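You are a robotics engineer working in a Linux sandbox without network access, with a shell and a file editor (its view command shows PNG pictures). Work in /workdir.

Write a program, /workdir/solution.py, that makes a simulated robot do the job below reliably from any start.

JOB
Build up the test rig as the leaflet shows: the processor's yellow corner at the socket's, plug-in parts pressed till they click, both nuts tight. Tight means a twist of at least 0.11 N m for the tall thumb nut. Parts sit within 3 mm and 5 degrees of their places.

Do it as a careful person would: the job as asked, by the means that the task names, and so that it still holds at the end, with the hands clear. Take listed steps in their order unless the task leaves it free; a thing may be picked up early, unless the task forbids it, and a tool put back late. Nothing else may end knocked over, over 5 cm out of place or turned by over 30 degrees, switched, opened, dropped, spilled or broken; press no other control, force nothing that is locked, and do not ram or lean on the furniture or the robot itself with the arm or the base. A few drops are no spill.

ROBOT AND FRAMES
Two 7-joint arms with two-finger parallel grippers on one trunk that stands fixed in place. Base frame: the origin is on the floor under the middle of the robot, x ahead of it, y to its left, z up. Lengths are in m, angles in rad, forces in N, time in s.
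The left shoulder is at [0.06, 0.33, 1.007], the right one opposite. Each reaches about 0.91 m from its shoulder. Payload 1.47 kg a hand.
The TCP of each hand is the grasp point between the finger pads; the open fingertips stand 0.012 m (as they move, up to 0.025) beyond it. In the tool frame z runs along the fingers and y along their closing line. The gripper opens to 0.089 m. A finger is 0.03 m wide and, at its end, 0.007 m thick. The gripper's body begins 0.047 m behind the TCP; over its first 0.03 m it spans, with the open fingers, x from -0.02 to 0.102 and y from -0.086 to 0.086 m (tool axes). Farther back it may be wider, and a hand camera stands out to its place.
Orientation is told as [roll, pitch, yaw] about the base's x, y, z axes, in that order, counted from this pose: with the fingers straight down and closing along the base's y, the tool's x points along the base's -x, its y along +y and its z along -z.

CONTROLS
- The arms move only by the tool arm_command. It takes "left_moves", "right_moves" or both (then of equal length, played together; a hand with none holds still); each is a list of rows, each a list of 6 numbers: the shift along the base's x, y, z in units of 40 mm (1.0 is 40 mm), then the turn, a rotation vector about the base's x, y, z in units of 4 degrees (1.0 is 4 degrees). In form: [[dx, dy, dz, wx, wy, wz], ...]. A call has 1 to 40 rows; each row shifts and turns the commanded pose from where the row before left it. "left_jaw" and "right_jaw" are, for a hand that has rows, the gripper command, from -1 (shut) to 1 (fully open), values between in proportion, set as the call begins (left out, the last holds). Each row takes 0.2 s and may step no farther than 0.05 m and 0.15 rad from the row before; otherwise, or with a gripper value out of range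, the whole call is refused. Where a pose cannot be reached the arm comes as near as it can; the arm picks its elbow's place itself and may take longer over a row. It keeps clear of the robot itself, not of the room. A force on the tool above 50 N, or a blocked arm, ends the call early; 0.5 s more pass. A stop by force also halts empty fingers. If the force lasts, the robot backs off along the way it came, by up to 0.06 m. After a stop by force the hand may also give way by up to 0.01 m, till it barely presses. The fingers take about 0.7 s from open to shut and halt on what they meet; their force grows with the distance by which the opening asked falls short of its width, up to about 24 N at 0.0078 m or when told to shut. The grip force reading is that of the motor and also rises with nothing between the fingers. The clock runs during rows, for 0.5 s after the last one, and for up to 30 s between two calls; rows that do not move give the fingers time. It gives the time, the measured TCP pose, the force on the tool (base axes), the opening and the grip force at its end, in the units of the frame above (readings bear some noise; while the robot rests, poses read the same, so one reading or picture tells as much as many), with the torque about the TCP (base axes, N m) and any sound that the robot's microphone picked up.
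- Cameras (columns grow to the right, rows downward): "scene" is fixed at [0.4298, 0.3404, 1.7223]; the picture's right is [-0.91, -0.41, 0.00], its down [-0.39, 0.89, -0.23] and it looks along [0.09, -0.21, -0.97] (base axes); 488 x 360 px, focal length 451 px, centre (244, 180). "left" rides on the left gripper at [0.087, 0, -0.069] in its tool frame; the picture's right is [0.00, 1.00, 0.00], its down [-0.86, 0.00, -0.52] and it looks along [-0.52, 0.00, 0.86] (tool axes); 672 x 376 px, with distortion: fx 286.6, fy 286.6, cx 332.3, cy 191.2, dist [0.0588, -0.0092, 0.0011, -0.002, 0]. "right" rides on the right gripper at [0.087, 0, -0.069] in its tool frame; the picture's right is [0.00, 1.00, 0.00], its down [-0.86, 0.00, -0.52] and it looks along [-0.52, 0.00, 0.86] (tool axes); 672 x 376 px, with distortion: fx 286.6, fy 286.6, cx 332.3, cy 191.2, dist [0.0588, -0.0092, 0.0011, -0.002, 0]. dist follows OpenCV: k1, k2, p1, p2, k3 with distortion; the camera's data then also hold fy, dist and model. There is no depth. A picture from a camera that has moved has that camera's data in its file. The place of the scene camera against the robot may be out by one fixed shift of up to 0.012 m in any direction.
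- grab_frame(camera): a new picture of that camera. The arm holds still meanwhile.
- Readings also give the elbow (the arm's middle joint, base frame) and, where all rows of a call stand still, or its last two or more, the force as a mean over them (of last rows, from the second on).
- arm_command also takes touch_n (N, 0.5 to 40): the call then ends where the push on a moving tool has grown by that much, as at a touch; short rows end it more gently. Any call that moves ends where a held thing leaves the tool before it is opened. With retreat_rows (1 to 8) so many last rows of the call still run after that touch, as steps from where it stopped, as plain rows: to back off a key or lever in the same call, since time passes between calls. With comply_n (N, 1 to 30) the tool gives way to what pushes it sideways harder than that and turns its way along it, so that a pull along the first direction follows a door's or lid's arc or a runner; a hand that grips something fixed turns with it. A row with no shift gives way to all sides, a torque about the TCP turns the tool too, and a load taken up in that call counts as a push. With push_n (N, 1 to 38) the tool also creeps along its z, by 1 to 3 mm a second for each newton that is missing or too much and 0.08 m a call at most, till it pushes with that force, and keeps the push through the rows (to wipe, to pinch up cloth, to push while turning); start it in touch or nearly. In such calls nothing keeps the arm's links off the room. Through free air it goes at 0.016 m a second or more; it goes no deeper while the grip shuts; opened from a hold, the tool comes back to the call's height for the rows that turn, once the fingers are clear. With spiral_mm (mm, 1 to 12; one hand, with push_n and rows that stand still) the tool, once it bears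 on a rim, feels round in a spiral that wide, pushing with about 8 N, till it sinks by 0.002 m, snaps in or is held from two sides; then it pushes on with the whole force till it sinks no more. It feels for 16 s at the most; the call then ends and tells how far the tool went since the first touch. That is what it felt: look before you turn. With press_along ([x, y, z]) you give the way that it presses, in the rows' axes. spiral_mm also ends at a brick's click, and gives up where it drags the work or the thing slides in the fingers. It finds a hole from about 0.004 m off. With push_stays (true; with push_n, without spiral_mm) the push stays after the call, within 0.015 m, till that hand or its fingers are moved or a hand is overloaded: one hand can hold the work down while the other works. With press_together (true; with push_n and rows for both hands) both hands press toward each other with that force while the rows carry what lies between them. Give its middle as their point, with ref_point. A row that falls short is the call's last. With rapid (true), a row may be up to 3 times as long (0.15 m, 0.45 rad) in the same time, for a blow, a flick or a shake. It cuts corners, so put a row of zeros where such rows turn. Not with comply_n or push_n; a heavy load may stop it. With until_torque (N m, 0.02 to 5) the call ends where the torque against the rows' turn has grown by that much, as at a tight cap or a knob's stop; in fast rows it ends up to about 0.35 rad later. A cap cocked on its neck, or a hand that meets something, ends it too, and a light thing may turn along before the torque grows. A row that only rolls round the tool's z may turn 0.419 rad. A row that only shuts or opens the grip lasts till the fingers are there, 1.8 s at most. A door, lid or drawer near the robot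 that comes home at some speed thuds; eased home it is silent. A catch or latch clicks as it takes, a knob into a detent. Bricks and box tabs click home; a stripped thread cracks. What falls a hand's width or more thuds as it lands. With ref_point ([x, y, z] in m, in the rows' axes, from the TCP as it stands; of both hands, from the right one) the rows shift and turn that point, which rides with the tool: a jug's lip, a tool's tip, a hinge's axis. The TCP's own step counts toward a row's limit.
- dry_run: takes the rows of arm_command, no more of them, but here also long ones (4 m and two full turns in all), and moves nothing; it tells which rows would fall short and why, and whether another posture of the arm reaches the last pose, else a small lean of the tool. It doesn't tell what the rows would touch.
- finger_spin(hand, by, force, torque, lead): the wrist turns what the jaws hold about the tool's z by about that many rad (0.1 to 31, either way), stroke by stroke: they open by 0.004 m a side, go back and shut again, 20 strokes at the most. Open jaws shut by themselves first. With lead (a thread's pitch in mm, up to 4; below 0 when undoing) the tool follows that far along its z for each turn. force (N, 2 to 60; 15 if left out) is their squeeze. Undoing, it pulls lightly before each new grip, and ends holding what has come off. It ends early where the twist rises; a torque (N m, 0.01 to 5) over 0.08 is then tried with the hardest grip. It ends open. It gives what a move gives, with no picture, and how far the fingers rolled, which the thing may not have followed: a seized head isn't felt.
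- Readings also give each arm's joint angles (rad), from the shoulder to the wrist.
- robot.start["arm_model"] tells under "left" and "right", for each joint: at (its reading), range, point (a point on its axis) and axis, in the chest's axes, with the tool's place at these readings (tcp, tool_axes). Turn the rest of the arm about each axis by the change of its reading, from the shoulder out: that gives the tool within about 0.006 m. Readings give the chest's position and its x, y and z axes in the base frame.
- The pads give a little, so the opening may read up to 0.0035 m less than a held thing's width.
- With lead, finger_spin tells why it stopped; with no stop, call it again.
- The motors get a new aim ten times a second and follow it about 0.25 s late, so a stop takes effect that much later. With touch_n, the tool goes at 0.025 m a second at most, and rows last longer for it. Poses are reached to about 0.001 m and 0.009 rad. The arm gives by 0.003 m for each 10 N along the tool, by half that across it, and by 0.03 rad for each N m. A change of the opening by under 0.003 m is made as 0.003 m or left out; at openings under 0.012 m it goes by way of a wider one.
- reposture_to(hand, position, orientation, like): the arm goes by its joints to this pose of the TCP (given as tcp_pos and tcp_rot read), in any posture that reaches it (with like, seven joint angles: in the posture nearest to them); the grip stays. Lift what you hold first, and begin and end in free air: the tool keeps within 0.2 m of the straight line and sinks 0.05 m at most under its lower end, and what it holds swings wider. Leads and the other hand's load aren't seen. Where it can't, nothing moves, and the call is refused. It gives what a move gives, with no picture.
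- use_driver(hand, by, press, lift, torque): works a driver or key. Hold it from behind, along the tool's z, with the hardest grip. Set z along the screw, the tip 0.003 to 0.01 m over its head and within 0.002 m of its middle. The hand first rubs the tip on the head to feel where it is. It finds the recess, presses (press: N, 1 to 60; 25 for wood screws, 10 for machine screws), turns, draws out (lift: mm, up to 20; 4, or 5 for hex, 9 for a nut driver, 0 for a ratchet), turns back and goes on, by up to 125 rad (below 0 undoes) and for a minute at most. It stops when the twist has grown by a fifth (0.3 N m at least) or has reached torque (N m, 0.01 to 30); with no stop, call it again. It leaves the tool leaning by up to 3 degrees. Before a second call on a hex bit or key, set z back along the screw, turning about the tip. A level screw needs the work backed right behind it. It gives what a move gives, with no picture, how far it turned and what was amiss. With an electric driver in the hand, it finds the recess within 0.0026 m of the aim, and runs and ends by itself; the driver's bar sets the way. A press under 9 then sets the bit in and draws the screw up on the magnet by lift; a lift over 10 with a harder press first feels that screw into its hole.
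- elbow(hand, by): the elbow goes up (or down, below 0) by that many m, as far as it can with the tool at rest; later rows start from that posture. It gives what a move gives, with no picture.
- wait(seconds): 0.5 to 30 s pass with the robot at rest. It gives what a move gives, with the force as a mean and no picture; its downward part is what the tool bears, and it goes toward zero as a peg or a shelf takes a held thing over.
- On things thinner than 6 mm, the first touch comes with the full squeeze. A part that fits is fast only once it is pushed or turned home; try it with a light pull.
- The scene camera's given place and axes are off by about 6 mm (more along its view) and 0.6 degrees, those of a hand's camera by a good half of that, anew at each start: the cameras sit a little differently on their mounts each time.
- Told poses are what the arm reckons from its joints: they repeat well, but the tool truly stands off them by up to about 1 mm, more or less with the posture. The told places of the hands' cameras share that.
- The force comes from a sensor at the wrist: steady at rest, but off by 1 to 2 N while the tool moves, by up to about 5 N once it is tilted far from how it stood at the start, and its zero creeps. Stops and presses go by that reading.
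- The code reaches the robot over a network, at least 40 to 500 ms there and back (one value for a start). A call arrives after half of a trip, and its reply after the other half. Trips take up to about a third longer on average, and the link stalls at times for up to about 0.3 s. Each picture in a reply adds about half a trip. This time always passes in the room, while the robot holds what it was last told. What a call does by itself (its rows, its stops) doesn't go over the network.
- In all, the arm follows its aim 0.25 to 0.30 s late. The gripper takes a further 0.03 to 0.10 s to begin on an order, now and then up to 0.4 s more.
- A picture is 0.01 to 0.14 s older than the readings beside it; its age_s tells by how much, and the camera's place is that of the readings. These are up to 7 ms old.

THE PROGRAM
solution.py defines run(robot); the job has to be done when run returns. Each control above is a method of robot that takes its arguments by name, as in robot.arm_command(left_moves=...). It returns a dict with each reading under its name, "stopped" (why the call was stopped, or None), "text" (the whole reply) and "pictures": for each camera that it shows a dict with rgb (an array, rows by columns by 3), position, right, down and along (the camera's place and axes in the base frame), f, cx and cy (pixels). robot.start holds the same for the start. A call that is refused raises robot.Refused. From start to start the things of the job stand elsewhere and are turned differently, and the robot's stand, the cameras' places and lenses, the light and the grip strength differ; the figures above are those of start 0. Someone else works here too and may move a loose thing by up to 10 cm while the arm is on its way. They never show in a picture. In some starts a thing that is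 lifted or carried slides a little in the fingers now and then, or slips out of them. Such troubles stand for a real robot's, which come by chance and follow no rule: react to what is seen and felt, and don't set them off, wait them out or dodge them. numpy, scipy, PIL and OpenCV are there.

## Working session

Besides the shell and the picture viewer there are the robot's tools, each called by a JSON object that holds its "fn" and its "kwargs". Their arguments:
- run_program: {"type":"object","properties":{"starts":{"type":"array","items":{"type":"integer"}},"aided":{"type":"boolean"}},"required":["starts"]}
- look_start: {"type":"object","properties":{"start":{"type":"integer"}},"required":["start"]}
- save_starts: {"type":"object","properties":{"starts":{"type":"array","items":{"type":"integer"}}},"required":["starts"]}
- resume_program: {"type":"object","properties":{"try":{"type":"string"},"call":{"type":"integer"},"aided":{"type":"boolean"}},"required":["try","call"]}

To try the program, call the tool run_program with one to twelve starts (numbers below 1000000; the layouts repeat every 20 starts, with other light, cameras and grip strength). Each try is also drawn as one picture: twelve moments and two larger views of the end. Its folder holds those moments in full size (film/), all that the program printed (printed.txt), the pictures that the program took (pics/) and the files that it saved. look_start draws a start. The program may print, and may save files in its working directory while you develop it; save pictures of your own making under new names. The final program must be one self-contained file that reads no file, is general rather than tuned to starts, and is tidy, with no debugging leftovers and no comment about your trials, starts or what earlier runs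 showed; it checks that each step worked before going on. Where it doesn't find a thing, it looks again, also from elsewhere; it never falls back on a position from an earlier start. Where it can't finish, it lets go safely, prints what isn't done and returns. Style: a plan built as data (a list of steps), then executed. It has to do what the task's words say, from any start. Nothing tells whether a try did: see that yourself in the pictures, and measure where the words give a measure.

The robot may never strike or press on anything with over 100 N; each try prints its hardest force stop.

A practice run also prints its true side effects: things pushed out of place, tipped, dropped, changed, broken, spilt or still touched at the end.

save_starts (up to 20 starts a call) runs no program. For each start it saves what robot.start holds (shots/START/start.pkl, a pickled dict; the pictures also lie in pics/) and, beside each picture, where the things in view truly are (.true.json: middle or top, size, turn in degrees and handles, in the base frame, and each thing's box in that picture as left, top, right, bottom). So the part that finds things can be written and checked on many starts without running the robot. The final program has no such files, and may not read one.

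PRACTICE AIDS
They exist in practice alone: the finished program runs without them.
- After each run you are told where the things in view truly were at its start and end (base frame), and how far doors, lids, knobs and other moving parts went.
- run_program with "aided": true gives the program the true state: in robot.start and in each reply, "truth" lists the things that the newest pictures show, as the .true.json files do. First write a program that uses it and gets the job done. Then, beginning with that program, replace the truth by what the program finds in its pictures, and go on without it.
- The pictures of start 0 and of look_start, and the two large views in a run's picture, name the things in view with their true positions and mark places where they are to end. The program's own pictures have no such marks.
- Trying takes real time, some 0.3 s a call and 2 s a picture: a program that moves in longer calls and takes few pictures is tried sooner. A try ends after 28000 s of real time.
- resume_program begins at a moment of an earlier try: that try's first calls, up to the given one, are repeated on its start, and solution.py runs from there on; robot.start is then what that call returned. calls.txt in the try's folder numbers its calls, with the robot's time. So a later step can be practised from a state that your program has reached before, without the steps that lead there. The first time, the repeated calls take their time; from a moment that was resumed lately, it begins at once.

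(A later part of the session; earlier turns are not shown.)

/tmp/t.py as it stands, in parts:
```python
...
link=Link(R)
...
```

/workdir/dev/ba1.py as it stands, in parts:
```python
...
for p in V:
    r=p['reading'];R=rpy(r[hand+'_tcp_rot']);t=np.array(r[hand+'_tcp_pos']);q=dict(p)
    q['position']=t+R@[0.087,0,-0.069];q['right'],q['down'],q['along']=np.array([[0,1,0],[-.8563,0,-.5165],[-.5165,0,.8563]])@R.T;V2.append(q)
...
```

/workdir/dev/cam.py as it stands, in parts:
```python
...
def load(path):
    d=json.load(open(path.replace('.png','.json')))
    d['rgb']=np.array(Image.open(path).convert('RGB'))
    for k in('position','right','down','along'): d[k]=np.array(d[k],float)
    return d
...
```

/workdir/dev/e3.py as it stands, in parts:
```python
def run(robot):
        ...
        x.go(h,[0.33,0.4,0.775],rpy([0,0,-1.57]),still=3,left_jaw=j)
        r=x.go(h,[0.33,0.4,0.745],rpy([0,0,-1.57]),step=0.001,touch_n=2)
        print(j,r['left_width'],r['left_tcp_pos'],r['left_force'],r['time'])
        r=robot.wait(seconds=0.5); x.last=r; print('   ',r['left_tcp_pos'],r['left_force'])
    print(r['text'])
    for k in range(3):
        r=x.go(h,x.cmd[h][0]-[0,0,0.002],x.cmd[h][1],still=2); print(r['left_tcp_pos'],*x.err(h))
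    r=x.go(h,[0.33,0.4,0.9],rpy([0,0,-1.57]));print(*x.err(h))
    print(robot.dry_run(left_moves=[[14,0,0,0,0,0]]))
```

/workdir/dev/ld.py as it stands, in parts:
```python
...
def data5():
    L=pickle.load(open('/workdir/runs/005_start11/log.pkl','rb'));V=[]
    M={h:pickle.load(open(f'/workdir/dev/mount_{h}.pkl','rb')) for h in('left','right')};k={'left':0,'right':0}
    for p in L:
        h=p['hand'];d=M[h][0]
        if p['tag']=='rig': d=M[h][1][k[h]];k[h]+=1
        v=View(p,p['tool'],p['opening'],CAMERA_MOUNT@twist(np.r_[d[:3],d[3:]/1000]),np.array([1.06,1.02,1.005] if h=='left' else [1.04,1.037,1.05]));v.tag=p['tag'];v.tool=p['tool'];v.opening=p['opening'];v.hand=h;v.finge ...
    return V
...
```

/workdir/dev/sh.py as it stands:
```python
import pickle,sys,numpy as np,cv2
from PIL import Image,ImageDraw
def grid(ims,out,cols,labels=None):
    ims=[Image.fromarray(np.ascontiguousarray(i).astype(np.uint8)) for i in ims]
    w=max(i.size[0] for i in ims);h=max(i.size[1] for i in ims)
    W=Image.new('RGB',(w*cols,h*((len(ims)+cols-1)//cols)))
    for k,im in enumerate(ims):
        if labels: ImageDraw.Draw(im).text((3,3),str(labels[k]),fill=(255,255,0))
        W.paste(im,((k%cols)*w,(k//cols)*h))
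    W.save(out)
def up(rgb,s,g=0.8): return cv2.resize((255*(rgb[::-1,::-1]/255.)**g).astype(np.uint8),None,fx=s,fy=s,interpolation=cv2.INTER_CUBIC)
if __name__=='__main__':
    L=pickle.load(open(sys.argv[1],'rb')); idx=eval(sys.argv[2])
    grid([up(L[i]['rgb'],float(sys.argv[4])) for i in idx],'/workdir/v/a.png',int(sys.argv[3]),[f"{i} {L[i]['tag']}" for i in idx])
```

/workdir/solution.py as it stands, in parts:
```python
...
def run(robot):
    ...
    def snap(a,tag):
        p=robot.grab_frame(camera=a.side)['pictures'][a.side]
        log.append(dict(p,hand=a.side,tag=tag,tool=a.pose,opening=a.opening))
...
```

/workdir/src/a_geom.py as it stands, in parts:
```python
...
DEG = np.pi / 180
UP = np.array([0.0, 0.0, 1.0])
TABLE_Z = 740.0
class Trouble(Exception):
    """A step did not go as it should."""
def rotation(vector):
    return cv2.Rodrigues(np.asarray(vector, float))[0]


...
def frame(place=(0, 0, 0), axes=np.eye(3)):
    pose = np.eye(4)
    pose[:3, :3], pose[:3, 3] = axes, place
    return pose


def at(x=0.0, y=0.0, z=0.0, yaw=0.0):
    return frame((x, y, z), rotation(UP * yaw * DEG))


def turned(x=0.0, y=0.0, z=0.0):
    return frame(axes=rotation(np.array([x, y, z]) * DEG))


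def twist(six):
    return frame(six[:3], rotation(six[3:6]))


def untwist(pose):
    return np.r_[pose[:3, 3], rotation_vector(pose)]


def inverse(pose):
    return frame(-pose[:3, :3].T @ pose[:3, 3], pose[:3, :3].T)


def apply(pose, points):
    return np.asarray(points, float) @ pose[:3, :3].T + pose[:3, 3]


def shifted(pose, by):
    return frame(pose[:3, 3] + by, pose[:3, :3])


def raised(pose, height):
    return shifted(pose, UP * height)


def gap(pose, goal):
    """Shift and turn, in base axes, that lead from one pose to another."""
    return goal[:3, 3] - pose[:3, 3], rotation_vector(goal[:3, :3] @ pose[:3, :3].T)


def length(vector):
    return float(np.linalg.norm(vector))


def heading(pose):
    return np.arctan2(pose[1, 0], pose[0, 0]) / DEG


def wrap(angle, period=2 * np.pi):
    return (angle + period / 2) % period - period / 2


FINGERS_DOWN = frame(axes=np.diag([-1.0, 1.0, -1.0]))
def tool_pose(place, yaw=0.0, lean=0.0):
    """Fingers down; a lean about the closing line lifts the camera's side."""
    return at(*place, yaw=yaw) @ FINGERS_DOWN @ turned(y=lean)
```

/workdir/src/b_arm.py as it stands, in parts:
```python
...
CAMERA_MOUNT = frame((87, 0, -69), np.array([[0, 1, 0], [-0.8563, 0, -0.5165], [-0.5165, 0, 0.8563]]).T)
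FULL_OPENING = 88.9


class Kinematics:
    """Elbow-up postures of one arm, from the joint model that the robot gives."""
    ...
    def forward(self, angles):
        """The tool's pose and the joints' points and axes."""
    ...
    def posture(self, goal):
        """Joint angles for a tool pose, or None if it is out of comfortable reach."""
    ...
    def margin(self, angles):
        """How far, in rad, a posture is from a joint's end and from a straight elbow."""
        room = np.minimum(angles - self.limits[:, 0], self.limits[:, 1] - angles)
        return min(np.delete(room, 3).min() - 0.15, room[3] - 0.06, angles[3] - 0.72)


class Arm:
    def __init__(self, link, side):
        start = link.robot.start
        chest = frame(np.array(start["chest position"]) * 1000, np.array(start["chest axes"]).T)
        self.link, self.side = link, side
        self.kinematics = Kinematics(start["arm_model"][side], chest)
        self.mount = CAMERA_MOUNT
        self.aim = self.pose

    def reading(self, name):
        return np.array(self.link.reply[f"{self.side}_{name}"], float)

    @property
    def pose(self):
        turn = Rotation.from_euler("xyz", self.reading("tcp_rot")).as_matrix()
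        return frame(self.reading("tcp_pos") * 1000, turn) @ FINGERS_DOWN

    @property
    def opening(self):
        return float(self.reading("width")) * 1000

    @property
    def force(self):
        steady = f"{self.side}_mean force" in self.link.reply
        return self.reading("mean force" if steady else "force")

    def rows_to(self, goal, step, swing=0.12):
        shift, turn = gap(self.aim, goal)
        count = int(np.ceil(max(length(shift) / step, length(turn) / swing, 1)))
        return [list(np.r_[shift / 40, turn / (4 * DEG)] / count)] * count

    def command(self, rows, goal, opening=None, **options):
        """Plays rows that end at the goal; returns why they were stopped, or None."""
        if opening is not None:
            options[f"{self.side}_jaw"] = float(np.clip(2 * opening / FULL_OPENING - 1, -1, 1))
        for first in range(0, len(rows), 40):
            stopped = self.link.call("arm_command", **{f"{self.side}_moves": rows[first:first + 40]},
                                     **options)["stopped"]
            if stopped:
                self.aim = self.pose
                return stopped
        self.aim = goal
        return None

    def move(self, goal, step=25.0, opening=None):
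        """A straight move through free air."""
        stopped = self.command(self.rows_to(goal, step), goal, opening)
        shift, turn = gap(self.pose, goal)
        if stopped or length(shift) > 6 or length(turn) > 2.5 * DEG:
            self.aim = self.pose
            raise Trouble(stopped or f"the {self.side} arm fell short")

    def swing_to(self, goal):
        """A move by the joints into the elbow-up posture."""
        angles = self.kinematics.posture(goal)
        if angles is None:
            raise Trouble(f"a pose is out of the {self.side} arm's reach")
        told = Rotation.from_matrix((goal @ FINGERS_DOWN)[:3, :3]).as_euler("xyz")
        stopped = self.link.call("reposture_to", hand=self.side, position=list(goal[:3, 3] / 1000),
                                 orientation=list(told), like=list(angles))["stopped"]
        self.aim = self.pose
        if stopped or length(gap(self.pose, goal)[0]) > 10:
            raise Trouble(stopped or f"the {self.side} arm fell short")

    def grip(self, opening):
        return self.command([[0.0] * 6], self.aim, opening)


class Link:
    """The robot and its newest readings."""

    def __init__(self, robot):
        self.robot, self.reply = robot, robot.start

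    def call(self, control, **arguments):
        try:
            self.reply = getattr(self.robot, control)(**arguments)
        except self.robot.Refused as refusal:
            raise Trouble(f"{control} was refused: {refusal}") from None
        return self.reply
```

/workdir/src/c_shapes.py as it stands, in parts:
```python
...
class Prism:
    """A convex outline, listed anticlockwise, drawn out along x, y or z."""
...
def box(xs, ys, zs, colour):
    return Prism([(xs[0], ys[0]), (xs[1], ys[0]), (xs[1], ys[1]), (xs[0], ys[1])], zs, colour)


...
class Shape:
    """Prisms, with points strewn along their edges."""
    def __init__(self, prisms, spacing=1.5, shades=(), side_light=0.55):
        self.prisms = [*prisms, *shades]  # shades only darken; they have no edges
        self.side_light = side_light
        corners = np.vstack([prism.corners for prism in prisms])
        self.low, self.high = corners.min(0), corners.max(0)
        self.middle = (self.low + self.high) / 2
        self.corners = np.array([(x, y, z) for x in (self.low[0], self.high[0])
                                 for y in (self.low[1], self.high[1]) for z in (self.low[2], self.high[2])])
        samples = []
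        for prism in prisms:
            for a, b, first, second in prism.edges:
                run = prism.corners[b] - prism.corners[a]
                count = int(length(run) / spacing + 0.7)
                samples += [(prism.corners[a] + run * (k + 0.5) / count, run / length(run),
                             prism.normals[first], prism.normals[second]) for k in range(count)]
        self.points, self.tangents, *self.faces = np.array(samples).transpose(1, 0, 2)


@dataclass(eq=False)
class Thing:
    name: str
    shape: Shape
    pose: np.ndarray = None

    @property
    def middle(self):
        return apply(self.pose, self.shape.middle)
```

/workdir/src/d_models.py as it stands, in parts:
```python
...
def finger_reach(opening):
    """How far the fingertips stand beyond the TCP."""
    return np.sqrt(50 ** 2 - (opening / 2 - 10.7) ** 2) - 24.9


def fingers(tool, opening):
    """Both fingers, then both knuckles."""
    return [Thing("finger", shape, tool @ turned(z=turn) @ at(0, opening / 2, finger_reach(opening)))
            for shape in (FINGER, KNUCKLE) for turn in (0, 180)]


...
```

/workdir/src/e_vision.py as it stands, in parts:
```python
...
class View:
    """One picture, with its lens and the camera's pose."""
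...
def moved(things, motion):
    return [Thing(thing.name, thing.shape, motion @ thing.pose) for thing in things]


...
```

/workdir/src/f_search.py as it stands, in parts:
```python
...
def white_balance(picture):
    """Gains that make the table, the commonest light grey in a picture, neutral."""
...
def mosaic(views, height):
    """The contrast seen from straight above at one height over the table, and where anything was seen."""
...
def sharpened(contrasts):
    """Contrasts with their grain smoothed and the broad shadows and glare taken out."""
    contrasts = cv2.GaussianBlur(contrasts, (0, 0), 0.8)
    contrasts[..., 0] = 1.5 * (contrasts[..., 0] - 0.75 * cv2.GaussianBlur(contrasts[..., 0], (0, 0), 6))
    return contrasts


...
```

```bash
cd /workdir && python - <<'E'
import re
s=open('src/b_arm.py').read()
a=s.index('class Arm:');b=s.index('class Link:')
s=s[:a]+'''class Arm:
    def __init__(self, link, side):
        start = link.robot.start
        chest = frame(np.array(start["chest position"]) * 1000, np.array(start["chest axes"]).T)
        self.link, self.side = link, side
        self.kinematics = Kinematics(start["arm_model"][side], chest)
        self.outward = 1 if side == "left" else -1
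        self.parking = tool_pose((330, 480 * self.outward, 1000), -90 * self.outward)
        self.mount, self.balance = CAMERA_MOUNT, None

    def reading(self, name):
        return np.array(self.link.reply[f"{self.side}_{name}"], float)

    @property
    def pose(self):
        turn = Rotation.from_euler("xyz", self.reading("tcp_rot")).as_matrix()
        return frame(self.reading("tcp_pos") * 1000, turn) @ FINGERS_DOWN

    @property
    def opening(self):
        return float(self.reading("width")) * 1000

    def look(self):
        picture = self.link.robot.grab_frame(camera=self.side)["pictures"][self.side]
        if self.balance is None:
            self.balance = white_balance(picture)
        return View(picture, self.pose, self.opening, self.mount, self.balance)

    def rows_to(self, goal, step):
        shift, turn = gap(self.pose, goal)
        count = int(np.ceil(max(length(shift) / step, length(turn) / 0.1, 1)))
        return [list(np.r_[shift / 40, turn / (4 * DEG)] / count)] * count

    def command(self, rows, **options):
        """Plays rows; returns why they were stopped, or None."""
        return self.link.call("arm_command", **{f"{self.side}_moves": rows}, **options)["stopped"]

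    def confirm(self, goal, stopped):
        shift, turn = gap(self.pose, goal)
        if stopped or length(shift) > 12 or length(turn) > 3 * DEG:
            raise Trouble(stopped or f"the {self.side} arm fell short")

    def move(self, goal, step=25.0):
        """A straight move through free air."""
        self.confirm(goal, self.command(self.rows_to(goal, step) + [STILL]))

    def settle(self, goal, tip=(0, 0, 0), tolerance=0.3):
        """Repeats a short move till a point that rides with the tool is at its goal."""
        for _ in range(5):
            miss = apply(goal, tip) - apply(self.pose, tip)
            if length(miss * (1, 1, 0.5)) < tolerance and length(gap(self.pose, goal)[1]) < 0.6 * DEG:
                return
            self.move(goal, 10)

    def feel(self, goal, force=3.0, step=5.0):
        """A slow move that ends at a touch; returns whether there was one."""
        return bool(self.command(self.rows_to(goal, step), touch_n=force))

    def push(self, force, rows=5, **options):
        """Presses straight down."""
        self.command([STILL] * rows, push_n=force, press_along=[0, 0, -1], **options)

    def swing_to(self, goal):
        """A move by the joints into the elbow-up posture."""
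        angles = self.kinematics.posture(goal)
        if angles is None:
            raise Trouble(f"a pose is out of the {self.side} arm's reach")
        told = Rotation.from_matrix((goal @ FINGERS_DOWN)[:3, :3]).as_euler("xyz")
        self.confirm(goal, self.link.call("reposture_to", hand=self.side, position=list(goal[:3, 3] / 1000),
                                          orientation=list(told), like=list(angles))["stopped"])

    def sag(self, goal):
        """How far a swing to the goal would sink under its lower end."""
        start, end = self.reading("joint angles"), self.kinematics.posture(goal)
        if end is None:
            return 0.0
        heights = [self.kinematics.forward(angles)[0][2, 3] for angles in np.linspace(start, end, 7)]
        return min(heights[0], heights[-1]) - min(heights)

    def grip(self, opening):
        self.command([STILL], **{f"{self.side}_jaw": float(np.clip(2 * opening / FULL_OPENING - 1, -1, 1))})


'''+s[b:]
s=s.replace('FULL_OPENING = 88.9\n','FULL_OPENING = 88.9\nSTILL = [0.0] * 6\n')
open('src/b_arm.py','w').write(s)

s=open('src/a_geom.py').read()
s=s.replace('''def wrap(angle''','''def angle_between(pose, other):
    return length(gap(pose, other)[1]) / DEG


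def wrap(angle''')
s=s.rstrip()+'''


def lean_of(tool):
    return np.arctan2(tool[2, 0], -tool[2, 2]) / DEG


'''
open('src/a_geom.py','w').write(s)

s=open('src/c_shapes.py').read()
s=s.replace('''        corners = np.vstack([prism.corners for prism in prisms])
        self.low, self.high = corners.min(0), corners.max(0)
''','''        self.vertices = np.vstack([prism.corners for prism in prisms])
        self.low, self.high = self.vertices.min(0), self.vertices.max(0)
''')
a=s.index('@dataclass(eq=False)')
s=s[:a]+'''@dataclass(eq=False)
class Thing:
    name: str
    shape: Shape
    pose: np.ndarray = None
    on: object = None  # the thing or the arm that bears it; None for the table
    lost: bool = False

    @property
    def middle(self):
        return apply(self.pose, self.shape.middle)

    @property
    def vertices(self):
        return apply(self.pose, self.shape.vertices)


def on_table(shape, pose):
    """The pose at the height at which the shape touches the table."""
    return raised(pose, TABLE_Z - apply(pose, shape.vertices)[:, 2].min())


'''
open('src/c_shapes.py','w').write(s)
E
cat > src/g_plan.py <<'E'
# ---------------------------------------------------------------- the plan


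@dataclass
class Hold:
    """Two faces to close on. In `frame` they lie across y and span x to either side and z from floor to top."""
    frame: np.ndarray
    width: float
    half: float
    floor: float
    top: float


def holds(turns, width, half, floor, top, x=0.0, y=0.0):
    return [Hold(at(x, y, 0, turn), width, half, floor, top) for turn in turns]


@dataclass
class Step:
    """One part of the leaflet: where it is kept, how it is held, where it goes and how it is fixed there."""
    name: str
    shape: Shape
    store: str  # "table", "tray" or "holder"
    stored: np.ndarray  # its pose there
    holds: list
    seat: np.ndarray  # in the rig's frame
    fixing: str  # "lay", "drop", "screw" or "plug"
    lead_in: float  # the height over the seat at which it meets its rim, stud or slot
    period: int = 360  # it fits as well when turned by this many degrees


PLAN = [
    Step("long heat sink", LONG_SINK, "table", turned(y=90),
         holds([0], 48.2, 5.9, 4, 18) + holds([90], 11.8, 24, 5, 18), at(15, 12, 18.6), "lay", 2, 180),
    Step("square heat sink", SQUARE_SINK, "table", at(), holds([0, 90], 28, 14, 5, 14.8), at(55, -22, 18.6), "lay", 2, 90),
    Step("processor", PROCESSOR, "tray", at(0, 0, 18), holds([0, 90], 40.3, 20, -0.3, 4.6), at(-36, 12, 22.4), "drop", 4.3),
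    Step("cooler", COOLER, "table", at(), holds([90], 55, 27, 10, 23.7), at(-36, 12, 27), "lay", 12, 180),
    Step("first thumb nut", NUT, "tray", at(-20.3, -50.8, 8), holds([0, 45, 90, 135], 17.8, 4, 23.5, 32.7),
         at(-36, 54, 30), "screw", 9, 45),
    Step("second thumb nut", NUT, "tray", at(18, -86.9, 8), holds([0, 45, 90, 135], 17.8, 4, 23.5, 32.7),
         at(-36, -30, 30), "screw", 9, 45),
    Step("fan", FAN, "table", at(), holds([0, 90], 50, 22, 4.8, 11.5), at(-36, 12, 47.5), "lay", 3.2, 90),
    Step("first memory module", MEMORY, "holder", at(21.9, 0, 8), holds([90], 5.7, 30, 14, 34),
         at(-30, -62, 18.7, 90), "plug", 7.2),
    Step("second memory module", MEMORY, "holder", at(-20.1, 0, 8), holds([90], 5.7, 30, 14, 34),
         at(-30, -84, 18.7, 90), "plug", 7.2),
    Step("clock module", CLOCK, "holder", at(-70.2, -37, 8), holds([90], 5.8, 8, 12, 32, x=-2.05),
         at(-96, -36, 19.5), "plug", 7.3),
    Step("code display", DISPLAY, "holder", at(-70.2, 43, 8), holds([90], 5.8, 9.7, 13, 29.4, x=-2.05),
         at(-96, 3, 19.3), "plug", 7.5),
    Step("start module", STARTER, "holder", at(-120.2, -37, 8), holds([0, 90], 13.9, 7, 10.5, 19.4),
         at(-96, 38, 18.8), "plug", 8),
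    Step("beeper", BEEPER, "holder", at(-120.2, 43, 8), holds([0, 90], 13.2, 3, 10.5, 21.3),
         at(-96, 72, 18.8), "plug", 8),
    Step("graphics card", GRAPHICS, "holder", at(120, 6, 8), holds([90], 12.6, 30, 35, 60, x=-5.5, y=-2),
         at(99, 18, 20.2), "plug", 7.7),
    Step("network card", NETWORK, "holder", at(68.1, 38, 8), holds([90], 1.6, 22, 39.5, 52.2),
         at(60, 54, 19.7), "plug", 8.2),
    Step("flash drive", FLASH, "holder", at(68.1, -47, 8), holds([90], 4.6, 10.7, 55, 80),
         at(66, -73, 18.9), "plug", 7),
]


E
cat > src/h_grasp.py <<'E'
# ---------------------------------------------------------------- grasps and routes

CARRY_Z = TABLE_Z + 110  # nothing on the table is as high as this
LEANS = (-25.5, 50.5)
HAND_BODY = Shape([box((-20, 102), (-86, 86), (-77, -47), FINGER_GREY),
                   box((-45, 110), (-70, 70), (-260, -77), FINGER_GREY)], 20)
EASEL = Shape([Prism([(0, 0), (0, 300), (190, 300)], (-240, 240), WHITE, axis=1)], 10)


def distance(points, thing, limit):
    """About how far the nearest of some points is from a thing, if that is under the limit."""
    shape, points = thing.shape, apply(inverse(thing.pose), points)
    points = points[((points > shape.low - limit) & (points < shape.high + limit)).all(1)]
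    if not len(points):
        return limit
    return min(limit, *[(points @ prism.normals.T - prism.offsets).max(1).min() for prism in shape.prisms])


def clearance(tool, opening, obstacles, limit=6.0):
    """How far the hand is from the obstacles, up to the limit; its body has to keep clear of the table, too."""
    pieces = [*fingers(tool, opening), Thing("hand", HAND_BODY, tool)]
    vertices = np.vstack([piece.vertices for piece in pieces])
    points = np.vstack([apply(thing.pose, thing.shape.points) for thing in obstacles])
    points = points[points[:, 2] > vertices[:, 2].min() - limit]
    return min(*[distance(points, piece, limit) for piece in pieces], *[distance(vertices, thing, limit) for thing in obstacles],
               pieces[-1].vertices[:, 2].min() - TABLE_Z - 3)


def roomiest_opening(tool, width, spares, obstacles):
    """The opening round a held width that leaves the fingers most room on both sides, and that room."""
    closed = clearance(tool, width, obstacles)
    return max((min(closed, spare, clearance(tool, width + 2 * spare, obstacles)), width + 2 * spare)
               for spare in spares)[::-1]


def support(shape, pose):
    """The plane just over the table on which a shape lies, in its own frame, as (normal, level)."""
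    return pose[2, :3], (shape.vertices @ pose[2, :3]).min() + 1.2


def best_grip(hold, tip, planes):
    """Slides fingers that point as `tip` does till they cover the hold well and stay over the planes.

    Returns the tool's pose in the part's frame and the area that a pad covers.
    """
    outline = apply(tip, FINGER.prisms[0].corners * (1, 0, 1))
    across = np.linspace(-hold.half, hold.half, 21)
    face = np.array([(x, 0, z) for x in across for z in np.linspace(hold.floor, hold.top, 21)])
    seen = apply(inverse(tip) @ hold.frame, face)
    sides, depths = (grid.ravel() for grid in np.meshgrid(np.arange(-20, 20.5), np.arange(-15, 15, 0.25)))
    allowed = depths < seen[:, 2].min() + 30
    for normal, level in planes:
        allowed &= (outline @ normal).min() + sides * (normal @ tip[:3, 0]) + depths * (normal @ tip[:3, 2]) > level - 0.25
    sides, depths = sides[allowed], depths[allowed]
    if not len(sides):
        return None, 0.0
    covered = (np.abs(seen[:, 0] - sides[:, None]) < 14.5) & (seen[:, 2] < depths[:, None] - 0.8)
    areas = covered.mean(1) * 2 * hold.half * (hold.top - hold.floor)
    off_centre = np.abs(covered @ face[:, 0]) / np.maximum(covered.sum(1), 1)
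    best = np.argmax(np.sqrt(areas) - 0.4 * off_centre - 0.03 * np.abs(sides) + 0.02 * depths)
    return tip @ at(sides[best], 0, depths[best] - finger_reach(hold.width)), areas[best]


def carried(tool, things=()):
    """The tool's pose raised till the fingers and what they hold pass over everything."""
    lowest = min(thing.vertices[:, 2].min() for thing in (*fingers(tool, 20), Thing("hand", HAND_BODY, tool), *things))
    return raised(tool, max(0, CARRY_Z - lowest))


@dataclass
class Route:
    """One way to take a part and put it somewhere."""
    cost: float
    arm: Arm
    hold: Hold
    grip: np.ndarray  # the tool in the part's frame
    target: np.ndarray  # where the part is let go, in the base frame
    opening: float  # to take it
    release: float  # to let go of it


def pointings(part, step):
    """The ways in which fingers can come at a part as it lies, as (hold, the fingertips' pose in the part's frame)."""
    for hold in step.holds:
        for flip in (0, 180):
            for angle in range(-180, 180, 5):
                tip = hold.frame @ tool_pose((0, 0, (hold.floor + hold.top) / 2), flip, angle)
                if workable(part.pose @ tip):
                    yield hold, tip


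def workable(tool):
    return abs(tool[2, 1]) < 0.3 and LEANS[0] < lean_of(tool) < LEANS[1]


def best_route(part, step, arms, obstacles, targets):
    """The cheapest route, or None.

    `targets(hold, tip)` gives the plane that the fingers have to stay over, and a list of (cost, pose of the part).
    """
    options = []
    for hold, tip in pointings(part, step):
        plane, poses = targets(hold, tip)
        poses = [(cost + (lean_of(part.pose @ tip) ** 2 + lean_of(pose @ tip) ** 2) / 400, pose)
                 for cost, pose in poses if workable(pose @ tip)]
        if poses:
            options.append((sorted(poses, key=lambda entry: entry[0]), hold, tip, plane))
    best = Route(np.inf, *[None] * 6)
    for poses, hold, tip, plane in sorted(options, key=lambda option: option[0][0][0]):
        if poses[0][0] > best.cost:
            break
        resting = [support(part.shape, part.pose)] if part.on is None else []
        grip, area = best_grip(hold, tip, [plane, *resting])
        if area < 25:
            continue
        taking = {arm: strain(arm, part.pose, grip, part) for arm in arms}
        if min(taking.values()) == np.inf:
            continue
        opening, room = roomiest_opening(part.pose @ grip, hold.width, (7, 4, 2.5), obstacles)
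        if room < 1.2:
            continue
        for cost, pose in poses:
            cost += 100 / area + 1.5 / room
            if cost > best.cost:
                break
            effort, arm = min(((taking[arm] + strain(arm, pose, grip, part), arm) for arm in arms), key=lambda entry: entry[0])
            if cost + effort < best.cost:
                release, spare = roomiest_opening(pose @ grip, hold.width, (4, 2.5, 1.5), obstacles)
                if spare > 0.5 and cost + effort + 0.5 / spare < best.cost:
                    best = Route(cost + effort + 0.5 / spare, arm, hold, grip, pose, opening, release)
    return best if best.arm else None


def strain(arm, pose, grip, part):
    """How awkward it is for an arm to hold a part at a pose and to lift it from there."""
    tool = pose @ grip
    margins = []
    for goal in (tool, raised(carried(tool, [Thing(part.name, part.shape, pose)]), 10)):
        angles = arm.kinematics.posture(goal)
        if angles is None:
            return np.inf
        margins.append(arm.kinematics.margin(angles))
    return 0.06 / (min(margins) + 0.05) + max(0, -tool[1, 3] * arm.outward) / 400


def to_seat(step, rig):
    height = step.lead_in if step.fixing in ("drop", "screw") else 0
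    poses = [(0.0, rig.pose @ step.seat @ at(0, 0, height, yaw)) for yaw in range(0, 360, step.period)]

    def targets(hold, tip):
        upright_only = step.fixing in ("drop", "screw") and abs(lean_of(tip)) > 1
        return (UP, hold.floor), [] if upright_only else poses

    return targets


def to_table(shape, resting, spots):
    """Onto free spots, let go so little tilted that the part falls into the given resting attitude."""
    def targets(hold, tip):
        lean = lean_of(resting @ tip)
        tilt = np.clip(np.clip(lean, LEANS[0] + 0.5, LEANS[1] - 0.5) - lean, -20, 20)
        attitude = resting @ frame(axes=rotation(tip[:3, 1] * tilt * DEG))
        middle = apply(attitude, shape.middle)
        return support(shape, attitude), [
            (cost + abs(tilt) / 10, on_table(shape, at(*spot, 0, yaw) @ shifted(attitude, -middle)))
            for cost, spot in spots for yaw in range(0, 360, 45)]

    return targets


E
cat > src/i_bench.py <<'E'
# ---------------------------------------------------------------- what is where

OUTLOOKS = (330, 560, 740)  # how far ahead the table is looked at


def outlook(arm, place):
    """A pose from which the arm's camera looks down on a place on the table."""
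    way = np.r_[place, TABLE_Z] - arm.kinematics.shoulder
    for nearer in (0, 0.1, 0.2, 0.3):
        for lean in (31, 15, 0, -15):
            tool = tool_pose((0, 0, 0), 180 + np.arctan2(way[1], way[0]) / DEG / 2, lean)
            camera = tool @ CAMERA_MOUNT
            tool = shifted(tool, np.r_[place - nearer * way[:2], TABLE_Z] - 400 * camera[:3, 2] - camera[:3, 3])
            if arm.kinematics.posture(tool) is not None:
                return tool
    raise Trouble("a place on the table cannot be looked at")


def levelled(thing):
    """The pose in which a thing would lie flat on the table."""
    up = thing.pose[2, :3]
    axis = np.round(up / np.abs(up).max() / 1.999)
    pose = thing.pose @ frame(axes=rotation(np.cross(axis, up)))
    return on_table(thing.shape, shifted(pose, thing.middle - apply(pose, thing.shape.middle)))


def calibrate(arm, rig, others, views):
    """Finds how a camera sits on its hand, from views of the rig and of its own fingers."""
    on_rig, on_fingers = [], []
    for view in views:
        on_rig.append(fit([rig], [view], others, (6, 6, 6, 1, 1, 2), rig.pose, (14, 7, 3, 2)))
        both, knuckles = view.fingers[:2], view.fingers[2:]
        view.fingers = knuckles
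        on_fingers.append(fit(both, [view], moved([rig], on_rig[-1].motion), (4, 4, 4, 1, 1, 1), view.tool, (14, 7, 3, 2)))
    if min(seen.quality for seen in on_rig) < 0.3:
        raise Trouble("the rig is not where it was seen")

    def misfit(seen, motion, about):
        weights = np.linalg.cholesky(seen.information + 1e-6 * np.eye(6)).T
        return weights @ (untwist(inverse(about) @ motion @ about) - seen.change)

    def residuals(unknown):
        mount, (x, y, z, yaw), slack = arm.mount @ twist(unknown[:6]), unknown[6:10], unknown[10:].reshape(-1, 6)
        rig_motion = rig.pose @ at(x, y, z, yaw) @ inverse(rig.pose)
        terms = [unknown[:6] / (5, 5, 5, 0.01, 0.01, 0.01), [z / 0.7], *slack / (0.15, 0.15, 0.15, 1e-3, 1e-3, 1e-3)]
        for view, rig_seen, fingers_seen, error in zip(views, on_rig, on_fingers, slack):
            terms.append(misfit(rig_seen, view.pose @ inverse(view.tool @ twist(error) @ mount) @ rig_motion, rig.pose))
            terms.append(0.4 * misfit(fingers_seen, view.pose @ inverse(view.tool @ mount), view.tool))
        return np.concatenate(terms)

    unknown = least_squares(residuals, np.zeros(10 + 6 * len(views)), x_scale="jac", loss="soft_l1", f_scale=3).x
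    arm.mount = arm.mount @ twist(unknown[:6])
    rig.pose = rig.pose @ at(*unknown[6:8], 0, unknown[9])


class Bench:
    """Both arms, and the things on the table as they were last seen."""

    def __init__(self, robot):
        self.link = Link(robot)
        self.arms = [Arm(self.link, side) for side in ("left", "right")]
        self.rig, *pads = [Thing(name, shape, at(z=TABLE_Z), lost=True)
                           for name, shape in (("rig", RIG), ("tray", TRAY), ("holder", HOLDER))]
        stores = {pad.name: pad for pad in pads}
        self.parts = {}
        for step in PLAN:
            store = stores.get(step.store)
            pose = store.pose @ step.stored if store else on_table(step.shape, step.stored)
            self.parts[step.name] = Thing(step.name, step.shape, pose, store, lost=not store)
        self.things = [self.rig, *pads, *self.parts.values()]
        self.easel = None
        self.overviews = []

    def base_of(self, thing):
        return self.base_of(thing.on) if isinstance(thing.on, Thing) else thing

    def group(self, base):
        return [thing for thing in self.things if self.base_of(thing) is base and (thing is base or not thing.lost)]

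    def besides(self, *things):
        return [thing for thing in self.things if thing not in things and not (thing.lost or self.base_of(thing).lost)]

    def held_by(self, arm):
        return [thing for thing in self.things if thing.on is arm]

    # ------------------------------------------------------------ getting about

    def rise(self, arm, extra=0.0):
        height = carried(arm.pose, self.in_hand(arm))[2, 3] - arm.pose[2, 3] + extra
        if height > 8:
            arm.move(raised(arm.pose, height))

    def in_hand(self, arm):
        """What an arm holds, with its pose brought up to date."""
        held = self.held_by(arm)
        for thing in held:
            thing.pose = arm.pose @ thing.in_tool
        return held

    def park(self, arm):
        if length(gap(arm.pose, arm.parking)[0]) > 30:
            self.rise(arm)
            arm.swing_to(arm.parking)

    def travel(self, arm, goal):
        """Goes to a high pose, over everything, with the other arm out of the way."""
        for other in self.arms:
            if other is not arm:
                self.park(other)
        self.rise(arm)
        sag = arm.sag(goal)
        if sag > 8 and arm.kinematics.posture(raised(goal, sag)) is not None:
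            self.rise(arm, sag)
            arm.swing_to(raised(goal, sag))
            arm.move(goal)
        else:
            arm.swing_to(goal)

    def look(self, arm):
        self.in_hand(arm)
        return arm.look()

    # ------------------------------------------------------------ finding things

    def overview(self, arm, places):
        views = []
        for place in places:
            self.travel(arm, outlook(arm, np.array(place, float)))
            if arm.opening > 30 and not self.held_by(arm):
                arm.grip(20)
            views.append(self.look(arm))
        return views

    def survey(self):
        views = {arm: self.overview(arm, [(x, 180 * arm.outward) for x in OUTLOOKS]) for arm in self.arms}
        self.overviews = [view for arm in self.arms for view in views[arm]]
        return views

    def find(self, base, views, within=np.inf):
        """Searches views for a thing that lies on the table, with all that it bears."""
        group, others = self.group(base), self.besides(*self.group(base))
        origin = at(*base.middle[:2], TABLE_Z)
        allowed = np.linalg.norm(CELLS - base.middle[:2], axis=2) < within
        score, found = search(moved(group, inverse(origin)), views, others, 360, allowed)
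        if score > 0.15:
            for thing in group:
                thing.pose = found @ inverse(origin) @ thing.pose
            base.lost = False
        return not base.lost

    def find_again(self, base):
        """Looks round the place where a thing was, then over the whole table."""
        place = base.middle[:2]
        arm = min(self.arms, key=lambda arm: length(place - arm.kinematics.shoulder[:2]))
        if place.any() and self.find(base, self.overview(arm, [place, place + (90, 0)]), 180):
            return
        self.survey()
        if not self.find(base, self.overviews):
            raise Trouble(f"the {base.name} cannot be found")

    def get_bearings(self):
        """Finds the rig, calibrates both cameras over it and finds everything else."""
        surveyed = self.survey()
        if not self.find(self.rig, self.overviews):
            raise Trouble("the rig cannot be found")
        self.easel = Thing("easel", EASEL, self.rig.pose @ at(245))
        for arm in reversed(self.arms):
            views = []
            for yaw, opening in ((90, FULL_OPENING), (180, 60), (-90, 30)):
                poses = [tool_pose(apply(self.rig.pose, (-back, 0, 145)), yaw) for back in (0, 40, 80)]
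                for pose in [pose for pose in poses if arm.kinematics.posture(pose) is not None][:1]:
                    self.travel(arm, pose)
                    arm.grip(opening)
                    views.append(self.look(arm))
            calibrate(arm, self.rig, [], views)
            for view in surveyed[arm]:
                view.pose = view.tool @ arm.mount
        for thing in self.things:
            if thing.lost:
                self.find(thing, self.overviews)

    def track(self, base, view, wide=False):
        """Refines the pose of a thing that lies on the table, with all that it bears."""
        group = self.group(base)
        Fit(levelled(base) @ inverse(base.pose), *[None] * 4).move(group)
        large = len(group) > 1 or base is self.rig
        spread = (4, 4, 0.7, 0.15, 0.15, 2) if large else (4, 4, 0.3, 0.01, 0.01, 5)
        seen = fit(group, [view], self.besides(*group), spread, reaches=(12, 5, 2) if wide else (5, 2))
        if seen.quality < 0.3:
            base.lost = True
            raise Trouble(f"the {base.name} is not where it was")
        seen.move(group)

    def free_spots(self):
        """Bare places on the table, as (cost, place)."""
        seen, covered = mosaic(self.overviews, 0)
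        bare = np.uint8(covered & (np.abs(sharpened(seen)) < (0.06, 0.08, 0.08)).all(-1))
        for thing in (*self.besides(), self.easel):
            corners = (thing.vertices[:, :2] - AREA[0]) / CELL
            cv2.fillConvexPoly(bare, cv2.convexHull(np.int32(corners[:, ::-1])), 0)
        room = cv2.distanceTransform(np.pad(bare, 1), cv2.DIST_L2, 5)[1:-1, 1:-1] * CELL
        costs = np.where(room > 32, 40 / (room + 1) + np.linalg.norm(CELLS - (480, 0), axis=2) / 200, np.inf)
        spots = []
        while len(spots) < 6 and costs.min() < np.inf:
            cell = np.unravel_index(costs.argmin(), costs.shape)
            spots.append((costs[cell], CELLS[cell]))
            costs[np.linalg.norm(CELLS - CELLS[cell], axis=2) < 60] = np.inf
        return spots


E
cat > src/j_work.py <<'E'
# ---------------------------------------------------------------- the work


class Builder(Bench):
    def route_for(self, step):
        """A route to the seat if there is one, else to a place on the table from which there may be one."""
        part = self.parts[step.name]
        obstacles = [*self.besides(part), self.easel]
        route = best_route(part, step, self.arms, obstacles, to_seat(step, self.rig))
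        if route:
            return route, True
        spots = self.free_spots()
        for resting in (at(), frame(axes=levelled(part)[:3, :3])):
            route = best_route(part, step, self.arms, obstacles, to_table(part.shape, resting, spots))
            if route:
                return route, False
        raise Trouble(f"there is no way to take the {part.name}")

    def sight(self, part, arm, wide=False):
        """Refines the pose of a part that is about to be taken."""
        view = self.look(arm)
        self.track(self.base_of(part), view, wide)
        if part.on is None:
            turn = at(*part.middle) @ turned(z=180) @ at(*-part.middle)
            both = [fit(moved([part], motion), [view], self.besides(part), (2, 2, 0.3, 0.01, 0.01, 3), reaches=(4, 2))
                    for motion in (np.eye(4), turn)]
            if both[1].quality > both[0].quality + 0.03 and part.pose[2, 2] < 0.9:
                part.pose = both[1].motion @ turn @ part.pose
        else:
            seen = fit([part], [view], self.besides(part), (0.7, 0.7, 0.1, 0.5, 1.5, 1), reaches=(4, 2))
            if seen.quality < 0.3:
                part.lost = True
                raise Trouble(f"the {part.name} is not in its place")
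            if part.shape in (NUT, PROCESSOR):
                seen.move([part])

    def take(self, part, route):
        arm, planned = route.arm, Thing(part.name, part.shape, part.pose)
        self.travel(arm, carried(part.pose @ route.grip))
        arm.grip(route.opening)
        self.sight(part, arm, wide=True)
        over = part.vertices[:, 2].max() - fingers(part.pose @ route.grip, 20)[0].vertices[:, 2].min() + 15
        for _ in range(2):
            if length(part.middle - planned.middle) > 8 or angle_between(part.pose, planned.pose) > 12:
                raise Trouble(f"the {part.name} lies otherwise than planned")
            arm.move(raised(part.pose @ route.grip, over))
            self.sight(part, arm)
        if arm.feel(part.pose @ route.grip):
            raise Trouble(f"the fingers met something on the way to the {part.name}")
        arm.settle(part.pose @ route.grip, tolerance=0.5)
        arm.grip(0)
        if not -4 < arm.opening - route.hold.width < 2:
            arm.grip(route.opening)
            raise Trouble(f"the fingers did not close on the {part.name} as planned")
        off = untwist(inverse(arm.pose) @ part.pose @ route.grip)
        part.on, part.in_tool = arm, twist(off * (1, 0, 1, 0, 1, 0)) @ inverse(route.grip)
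        self.check_held(part, self.look(arm), (0.7, 0.1, 0.2, 0.1, 0.7, 0.1))

    def check_held(self, part, view, spread):
        arm = part.on
        about = frame(part.middle, arm.pose[:3, :3])
        seen = fit([part], [view], self.besides(part), spread, about, (6, 3, 2))
        fit([part], [view], self.besides(part), (3, 0.3, 3, 0.3, 5, 0.3), about, (6, 3, 2))
        if seen.quality < 0.25:
            raise Trouble(f"the {part.name} has slipped")
        seen.move([part])
        part.in_tool = inverse(arm.pose) @ part.pose

    def bring(self, part, target):
        arm = part.on
        self.travel(arm, carried(target @ inverse(part.in_tool), [Thing(part.name, part.shape, target)]))

    def let_go(self, part, route, base):
        arm = part.on
        self.in_hand(arm)
        arm.grip(route.release)
        part.on = base
        arm.move(raised(arm.pose, 45), 10)

    def set_down(self, part, route):
        arm = part.on
        self.bring(part, route.target)
        self.check_held(part, self.look(arm), (0.3, 0.05, 0.2, 0.05, 0.3, 0.05))
        goal = route.target @ inverse(part.in_tool)
        arm.move(raised(goal, 25))
        arm.feel(raised(goal, 3))
        arm.feel(raised(goal, -4), 2, 1)
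        self.let_go(part, route, None)
        part.pose = levelled(part)

    def install(self, step, part, route, seat):
        """`seat` is the part's target in the rig's frame."""
        arm = part.on
        seat = frame(step.seat[:3, 3], seat[:3, :3])

        def goal(height):
            return self.rig.pose @ raised(seat, height) @ inverse(part.in_tool)

        def height():
            self.in_hand(arm)
            return (inverse(self.rig.pose @ seat) @ part.pose)[2, 3]

        self.bring(part, self.rig.pose @ seat)
        for stage in range(2):
            view = self.look(arm)
            self.check_held(part, view, (0.3, 0.05, 0.2, 0.05, 0.3, 0.05))
            self.track(self.rig, view, wide=stage == 0)
            arm.move(goal(step.lead_in + (20 if stage == 0 else 6)))
        self.track(self.rig, self.look(arm))
        arm.settle(goal(step.lead_in + (0 if step.fixing == "drop" else 1.5)), part.in_tool[:3, 3])
        note("aimed", untwist(inverse(self.rig.pose @ seat) @ arm.pose @ part.in_tool))
        if step.fixing != "drop":
            touched = arm.feel(goal(-2), 3, 1)
            note("touch", touched, height())
            self.look(arm)
            if height() > step.lead_in - 1 and step.fixing != "screw":
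                arm.push(8, spiral_mm=3)
                note("spiral", height())
            if step.fixing == "screw":
                for _ in range(5):
                    reply = self.link.call("finger_spin", hand=arm.side, by=31, force=15, torque=0.14, lead=0.7)
                    note("spin", height())
                    self.look(arm)
                    if reply["stopped"] or "twist" in reply["text"]:
                        break
            else:
                for force in (10, 20, 32) if step.fixing == "plug" else (10,):
                    arm.push(force, 10)
                    note("push", force, height())
                    if "click" in self.link.reply["text"]:
                        break
        self.let_go(part, route, self.rig)
        part.pose = self.rig.pose @ seat
        view = self.look(arm)
        self.track(self.rig, view)
        seen = fit([part], [view], self.besides(part), (2, 2, 2, 3, 3, 3), reaches=(6, 3, 2))
        if seen.quality < 0.3:
            raise Trouble(f"the {part.name} is not in its seat")

    def carry_out(self, step):
        part = self.parts[step.name]
        for _ in range(6):
            try:
                for base in (self.rig, self.base_of(part)):
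                    if base.lost:
                        self.find_again(base)
                route, direct = self.route_for(step)
                seat = inverse(self.rig.pose) @ route.target
                self.take(part, route)
                if direct:
                    self.install(step, part, route, seat)
                    return True
                self.set_down(part, route)
            except Trouble as trouble:
                print(f"{step.name}: {trouble}")
                if isinstance(part.on, Arm) or part.on is self.rig:
                    return False
        return False


def run(robot):
    builder = Builder(robot)
    builder.get_bearings()
    for step in PLAN:
        if not builder.carry_out(step):
            print("not done:", step.name)
            break
    for arm in builder.arms:
        builder.park(arm)
E
sed -i 's/^    lost: bool = False$/    lost: bool = False\n    in_tool: np.ndarray = None  # its pose in the frame of the tool that holds it/' src/c_shapes.py
cat > dev/tail.py <<'E'


# ======== dev tail
import pickle as _pk, time as _tm, sys as _sys, os as _os, traceback as _tb
np.set_printoptions(suppress=True, precision=2, linewidth=200)
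_T = open('trace.txt', 'w', buffering=1); _N = [0, 0]; _B = [None]; _FITS = []
def note(*a): print('   *', *[round(x, 2) if isinstance(x, float) else x for x in a], file=_T)
def _d(six): return np.r_[six[:3], six[3:] / DEG]
class _Rob:
    def __init__(s, r): s.r = r; s.start = r.start; s.Refused = r.Refused
    def __getattr__(s, n):
        if n.startswith('__') or n == 'r': raise AttributeError(n)
        def f(**k):
            try: rep = getattr(s.r, n)(**k)
            except s.r.Refused as e:
                print('REFUSED', n, e, file=_T); raise
            _N[0] += 1
            if n == 'grab_frame':
                _N[1] += 1; p = rep['pictures'][k['camera']]; p['n'] = _N[0]
                cv2.imwrite(f'p{_N[0]}.png', p['rgb'][..., ::-1], [cv2.IMWRITE_PNG_COMPRESSION, 1])
                print(_N[0], 'pic', k['camera'], file=_T); return rep
            h = k.get('hand') or ('left' if 'left_moves' in k else 'right')
            o = {a: (round(b, 2) if isinstance(b, float) else b) for a, b in k.items() if not a.endswith('moves') and a not in ('hand', 'position', 'orientation', 'like', 'press_along')}
            extra = ' | '.join(l for l in rep['text'].split('\n') if not l.startswith(('time', 'left_', 'right_', 'chest')) and l.strip())
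            print(_N[0], f"{rep['time']:.0f}s", n[:4], h[0], o or '', np.array(rep[h + '_tcp_pos']) * 1000, 'F', np.array(rep[h + '_force']), 'w', round(rep[h + '_width'] * 1000, 1), extra[:400], file=_T)
            return rep
        return f
_vi = View.__init__
def _vinit(s, picture, *a):
    _vi(s, picture, *a); s.meta = ({k: v for k, v in picture.items() if k != 'rgb'}, a)
View.__init__ = _vinit
_fit = fit
def fit(things, views, others, spread, about=None, reaches=(6, 3, 2)):
    t = _tm.process_time(); r = _fit(things, views, others, spread, about, reaches)
    who = _sys._getframe(1).f_code.co_name
    if who != 'search':
        sh = {id(v): k for k, v in globals().items() if isinstance(v, Shape)}
        _FITS.append(dict(who=who, things=[(x.name, sh[id(x.shape)], x.pose) for x in things], others=[(x.name, sh[id(x.shape)], x.pose) for x in others], views=[(v.meta, v.pose) for v in views], spread=spread, about=about, reaches=reaches, motion=r.motion))
        print(f'     fit#{len(_FITS) - 1} {who} {things[0].name} q{r.quality:.2f} n{r.count}', _d(r.change), f'{_tm.process_time() - t:.1f}s', file=_T)
    return r
_search = search
def search(things, *a, **k):
    r = _search(things, *a, **k); print('     search', things[0].name, round(r[0], 2), r[1] is not None and (r[1][:2, 3], round(heading(r[1]))), file=_T); return r
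_best_route = best_route
def best_route(part, *a, **k):
    t = _tm.process_time(); r = _best_route(part, *a, **k)
    print('     route', r and (r.arm.side, round(r.cost, 1), 'w', r.hold.width, 'lean', round(lean_of(part.pose @ r.grip)), round(lean_of(r.target @ r.grip)), 'yaw', round(heading(part.pose @ r.grip @ FINGERS_DOWN)), round(heading(r.target @ r.grip @ FINGERS_DOWN)), r.opening, r.release, r.target[:3, 3]), f'{_tm.process_time() - t:.1f}s', file=_T); return r
_cal = calibrate
def calibrate(arm, *a):
    _cal(arm, *a); note('mount', arm.side, _d(untwist(inverse(CAMERA_MOUNT) @ arm.mount)))
class _P(_pk.Pickler):
    def persistent_id(s, o):
        if isinstance(o, Shape): return next(k for k, v in globals().items() if v is o)
        if isinstance(o, _Rob): return 'ROBOT'
        if isinstance(o, type) and globals().get(o.__name__) is o: return o.__name__
class _U(_pk.Unpickler):
    def persistent_load(s, k): return globals()[k]
def _save(b, name):
    keep = [(v, v.image) for v in b.overviews]
    for v, im in keep: v.image = im.astype(np.float16)
    rep = b.link.reply; b.link.reply = {k: v for k, v in rep.items() if k != 'pictures'}
    with open(name, 'wb') as f: _P(f).dump((b, _N[0]))
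    b.link.reply = rep
    for v, im in keep: v.image = im
_co = Builder.carry_out
def _carry(s, step):
    k = [x.name for x in PLAN].index(step.name)
    if k < _FROM: return True
    if k >= _UNTIL: return False
    print(f'==== {k} {step.name} (call {_N[0]})', file=_T); _save(s, f'state{k}.pkl'); return _co(s, step)
Builder.carry_out = _carry
_run = run; _FROM = 0; _UNTIL = int('@UNTIL@'); _STATE = '@STATE@'
def print(*a, _p=print, **k):
    _p(*a, **k)
    if 'file' not in k: _p('!!!!', *a, file=_T)
def run(robot):
    global ROBOT, _FROM
    ROBOT = _Rob(robot)
    if _STATE:
        b, _N[0] = _U(open(_STATE, 'rb')).load(); _FROM = int(_STATE.split('state')[-1][:-4])
        for v in b.overviews: v.image = v.image.astype(np.float32)
        Builder.__init__ = lambda s, r: s.__dict__.update(b.__dict__); Builder.get_bearings = lambda s: None
    try: _run(ROBOT)
    except Exception: print(_tb.format_exc()[-900:])
    finally: _pk.dump(_FITS, open('fits.pkl', 'wb')); print('cpu', round(_tm.process_time()))
E
cat > mk.sh <<'E'
#!/bin/bash
# usage: mk.sh [until] [state.pkl] | mk.sh final
cd /workdir
if [ "$1" = final ]; then cat src/*.py > solution.py; else
( cat src/*.py; sed "s#@UNTIL@#${1:-99}#; s#@STATE@#$2#" dev/tail.py ) > solution.py; fi
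python -m py_compile solution.py && wc -l solution.py
E
chmod +x mk.sh && ./mk.sh && sed -i 's/\[a-f\]_/[a-z]_/' dev/ld.py && cat > dev/t3.py <<'E'
from ld import *
import time
st=pickle.load(open('../shots/11/start.pkl','rb'))
class R: start=st
B=Builder(R);V=data5()
for h,vs in(('right',V[0:12]),('left',V[26:34])):
  a=[x for x in B.arms if x.side==h][0]
  print(h,untwist(inverse(CAMERA_MOUNT)@inverse(V[0 if h=='right' else 26].tool)@V[0 if h=='right' else 26].pose)*[1,1,1,57,57,57],[(round(heading(v.tool@FINGERS_DOWN)),round(v.tool[2,3])) for v in vs])
  for pick in ((0,1,2),(1,3,5),(2,4,7)):
    vv=[View(dict(rgb=v.image,f=v.focal,fy=v.lens[1,1],cx=v.lens[0,2],cy=v.lens[1,2],dist=v.distortion),v.tool,v.opening,CAMERA_MOUNT,1) for v in [vs[k] for k in pick]]
    a.mount=CAMERA_MOUNT;rig=Thing('rig',RIG,at(382,-28,740,-2.5));t=time.time();calibrate(a,rig,[],vv)
    print(untwist(inverse(CAMERA_MOUNT)@a.mount)*[1,1,1,57,57,57],rig.pose[:3,3],heading(rig.pose),time.time()-t)
for x in OUTLOOKS: print(outlook(B.arms[0],np.array([x,180.]))[:3,3],lean_of(outlook(B.arms[0],np.array([x,180.]))))
E
cd dev && python t3.py
```

```text
1443 solution.py
right [ 1.83 -0.4  -6.77 -0.03  0.2   0.14] [(0, 913), (0, 843), (0, 834), (-90, 913), (-90, 843), (-90, 833), (-180, 913), (-180, 843), (-180, 833), (90, 913), (90, 844), (90, 833)]
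[ 1.67 -0.27 -6.23 -0.07  0.24  0.04] [381.01 -30.11 740.  ] -3.1798344820317874 1.7968947887420654
[ 1.93 -0.17 -6.25  0.01  0.16  0.1 ] [380.58 -30.71 740.  ] -3.279177144729005 1.9991271495819092
[ 1.64 -0.33 -6.3   0.04  0.21  0.02] [380.57 -30.18 740.  ] -3.185859279527063 1.8375110626220703
left [ 3.66 -0.56  0.7  -0.33  0.18  0.02] [(0, 914), (0, 833), (-90, 913), (-90, 833), (-180, 913), (-180, 833), (90, 913), (90, 833)]
[ 4.15 -0.34  1.02 -0.28  0.07  0.29] [380.58 -30.02 740.  ] -3.3450444390211964 1.932443618774414
[ 4.2  -0.38  0.9  -0.28  0.04  0.31] [380.41 -30.09 740.  ] -3.3990382109897213 1.8816337585449219
[ 4.04 -0.38  1.01 -0.29  0.12  0.29] [380.65 -29.85 740.  ] -3.293516004917148 2.51452898979187
[ 292.87  189.62 1036.05] 31.0
[ 522.05  185.57 1036.05] 31.0
[ 701.87  184.16 1036.05] 30.999999999999993
```

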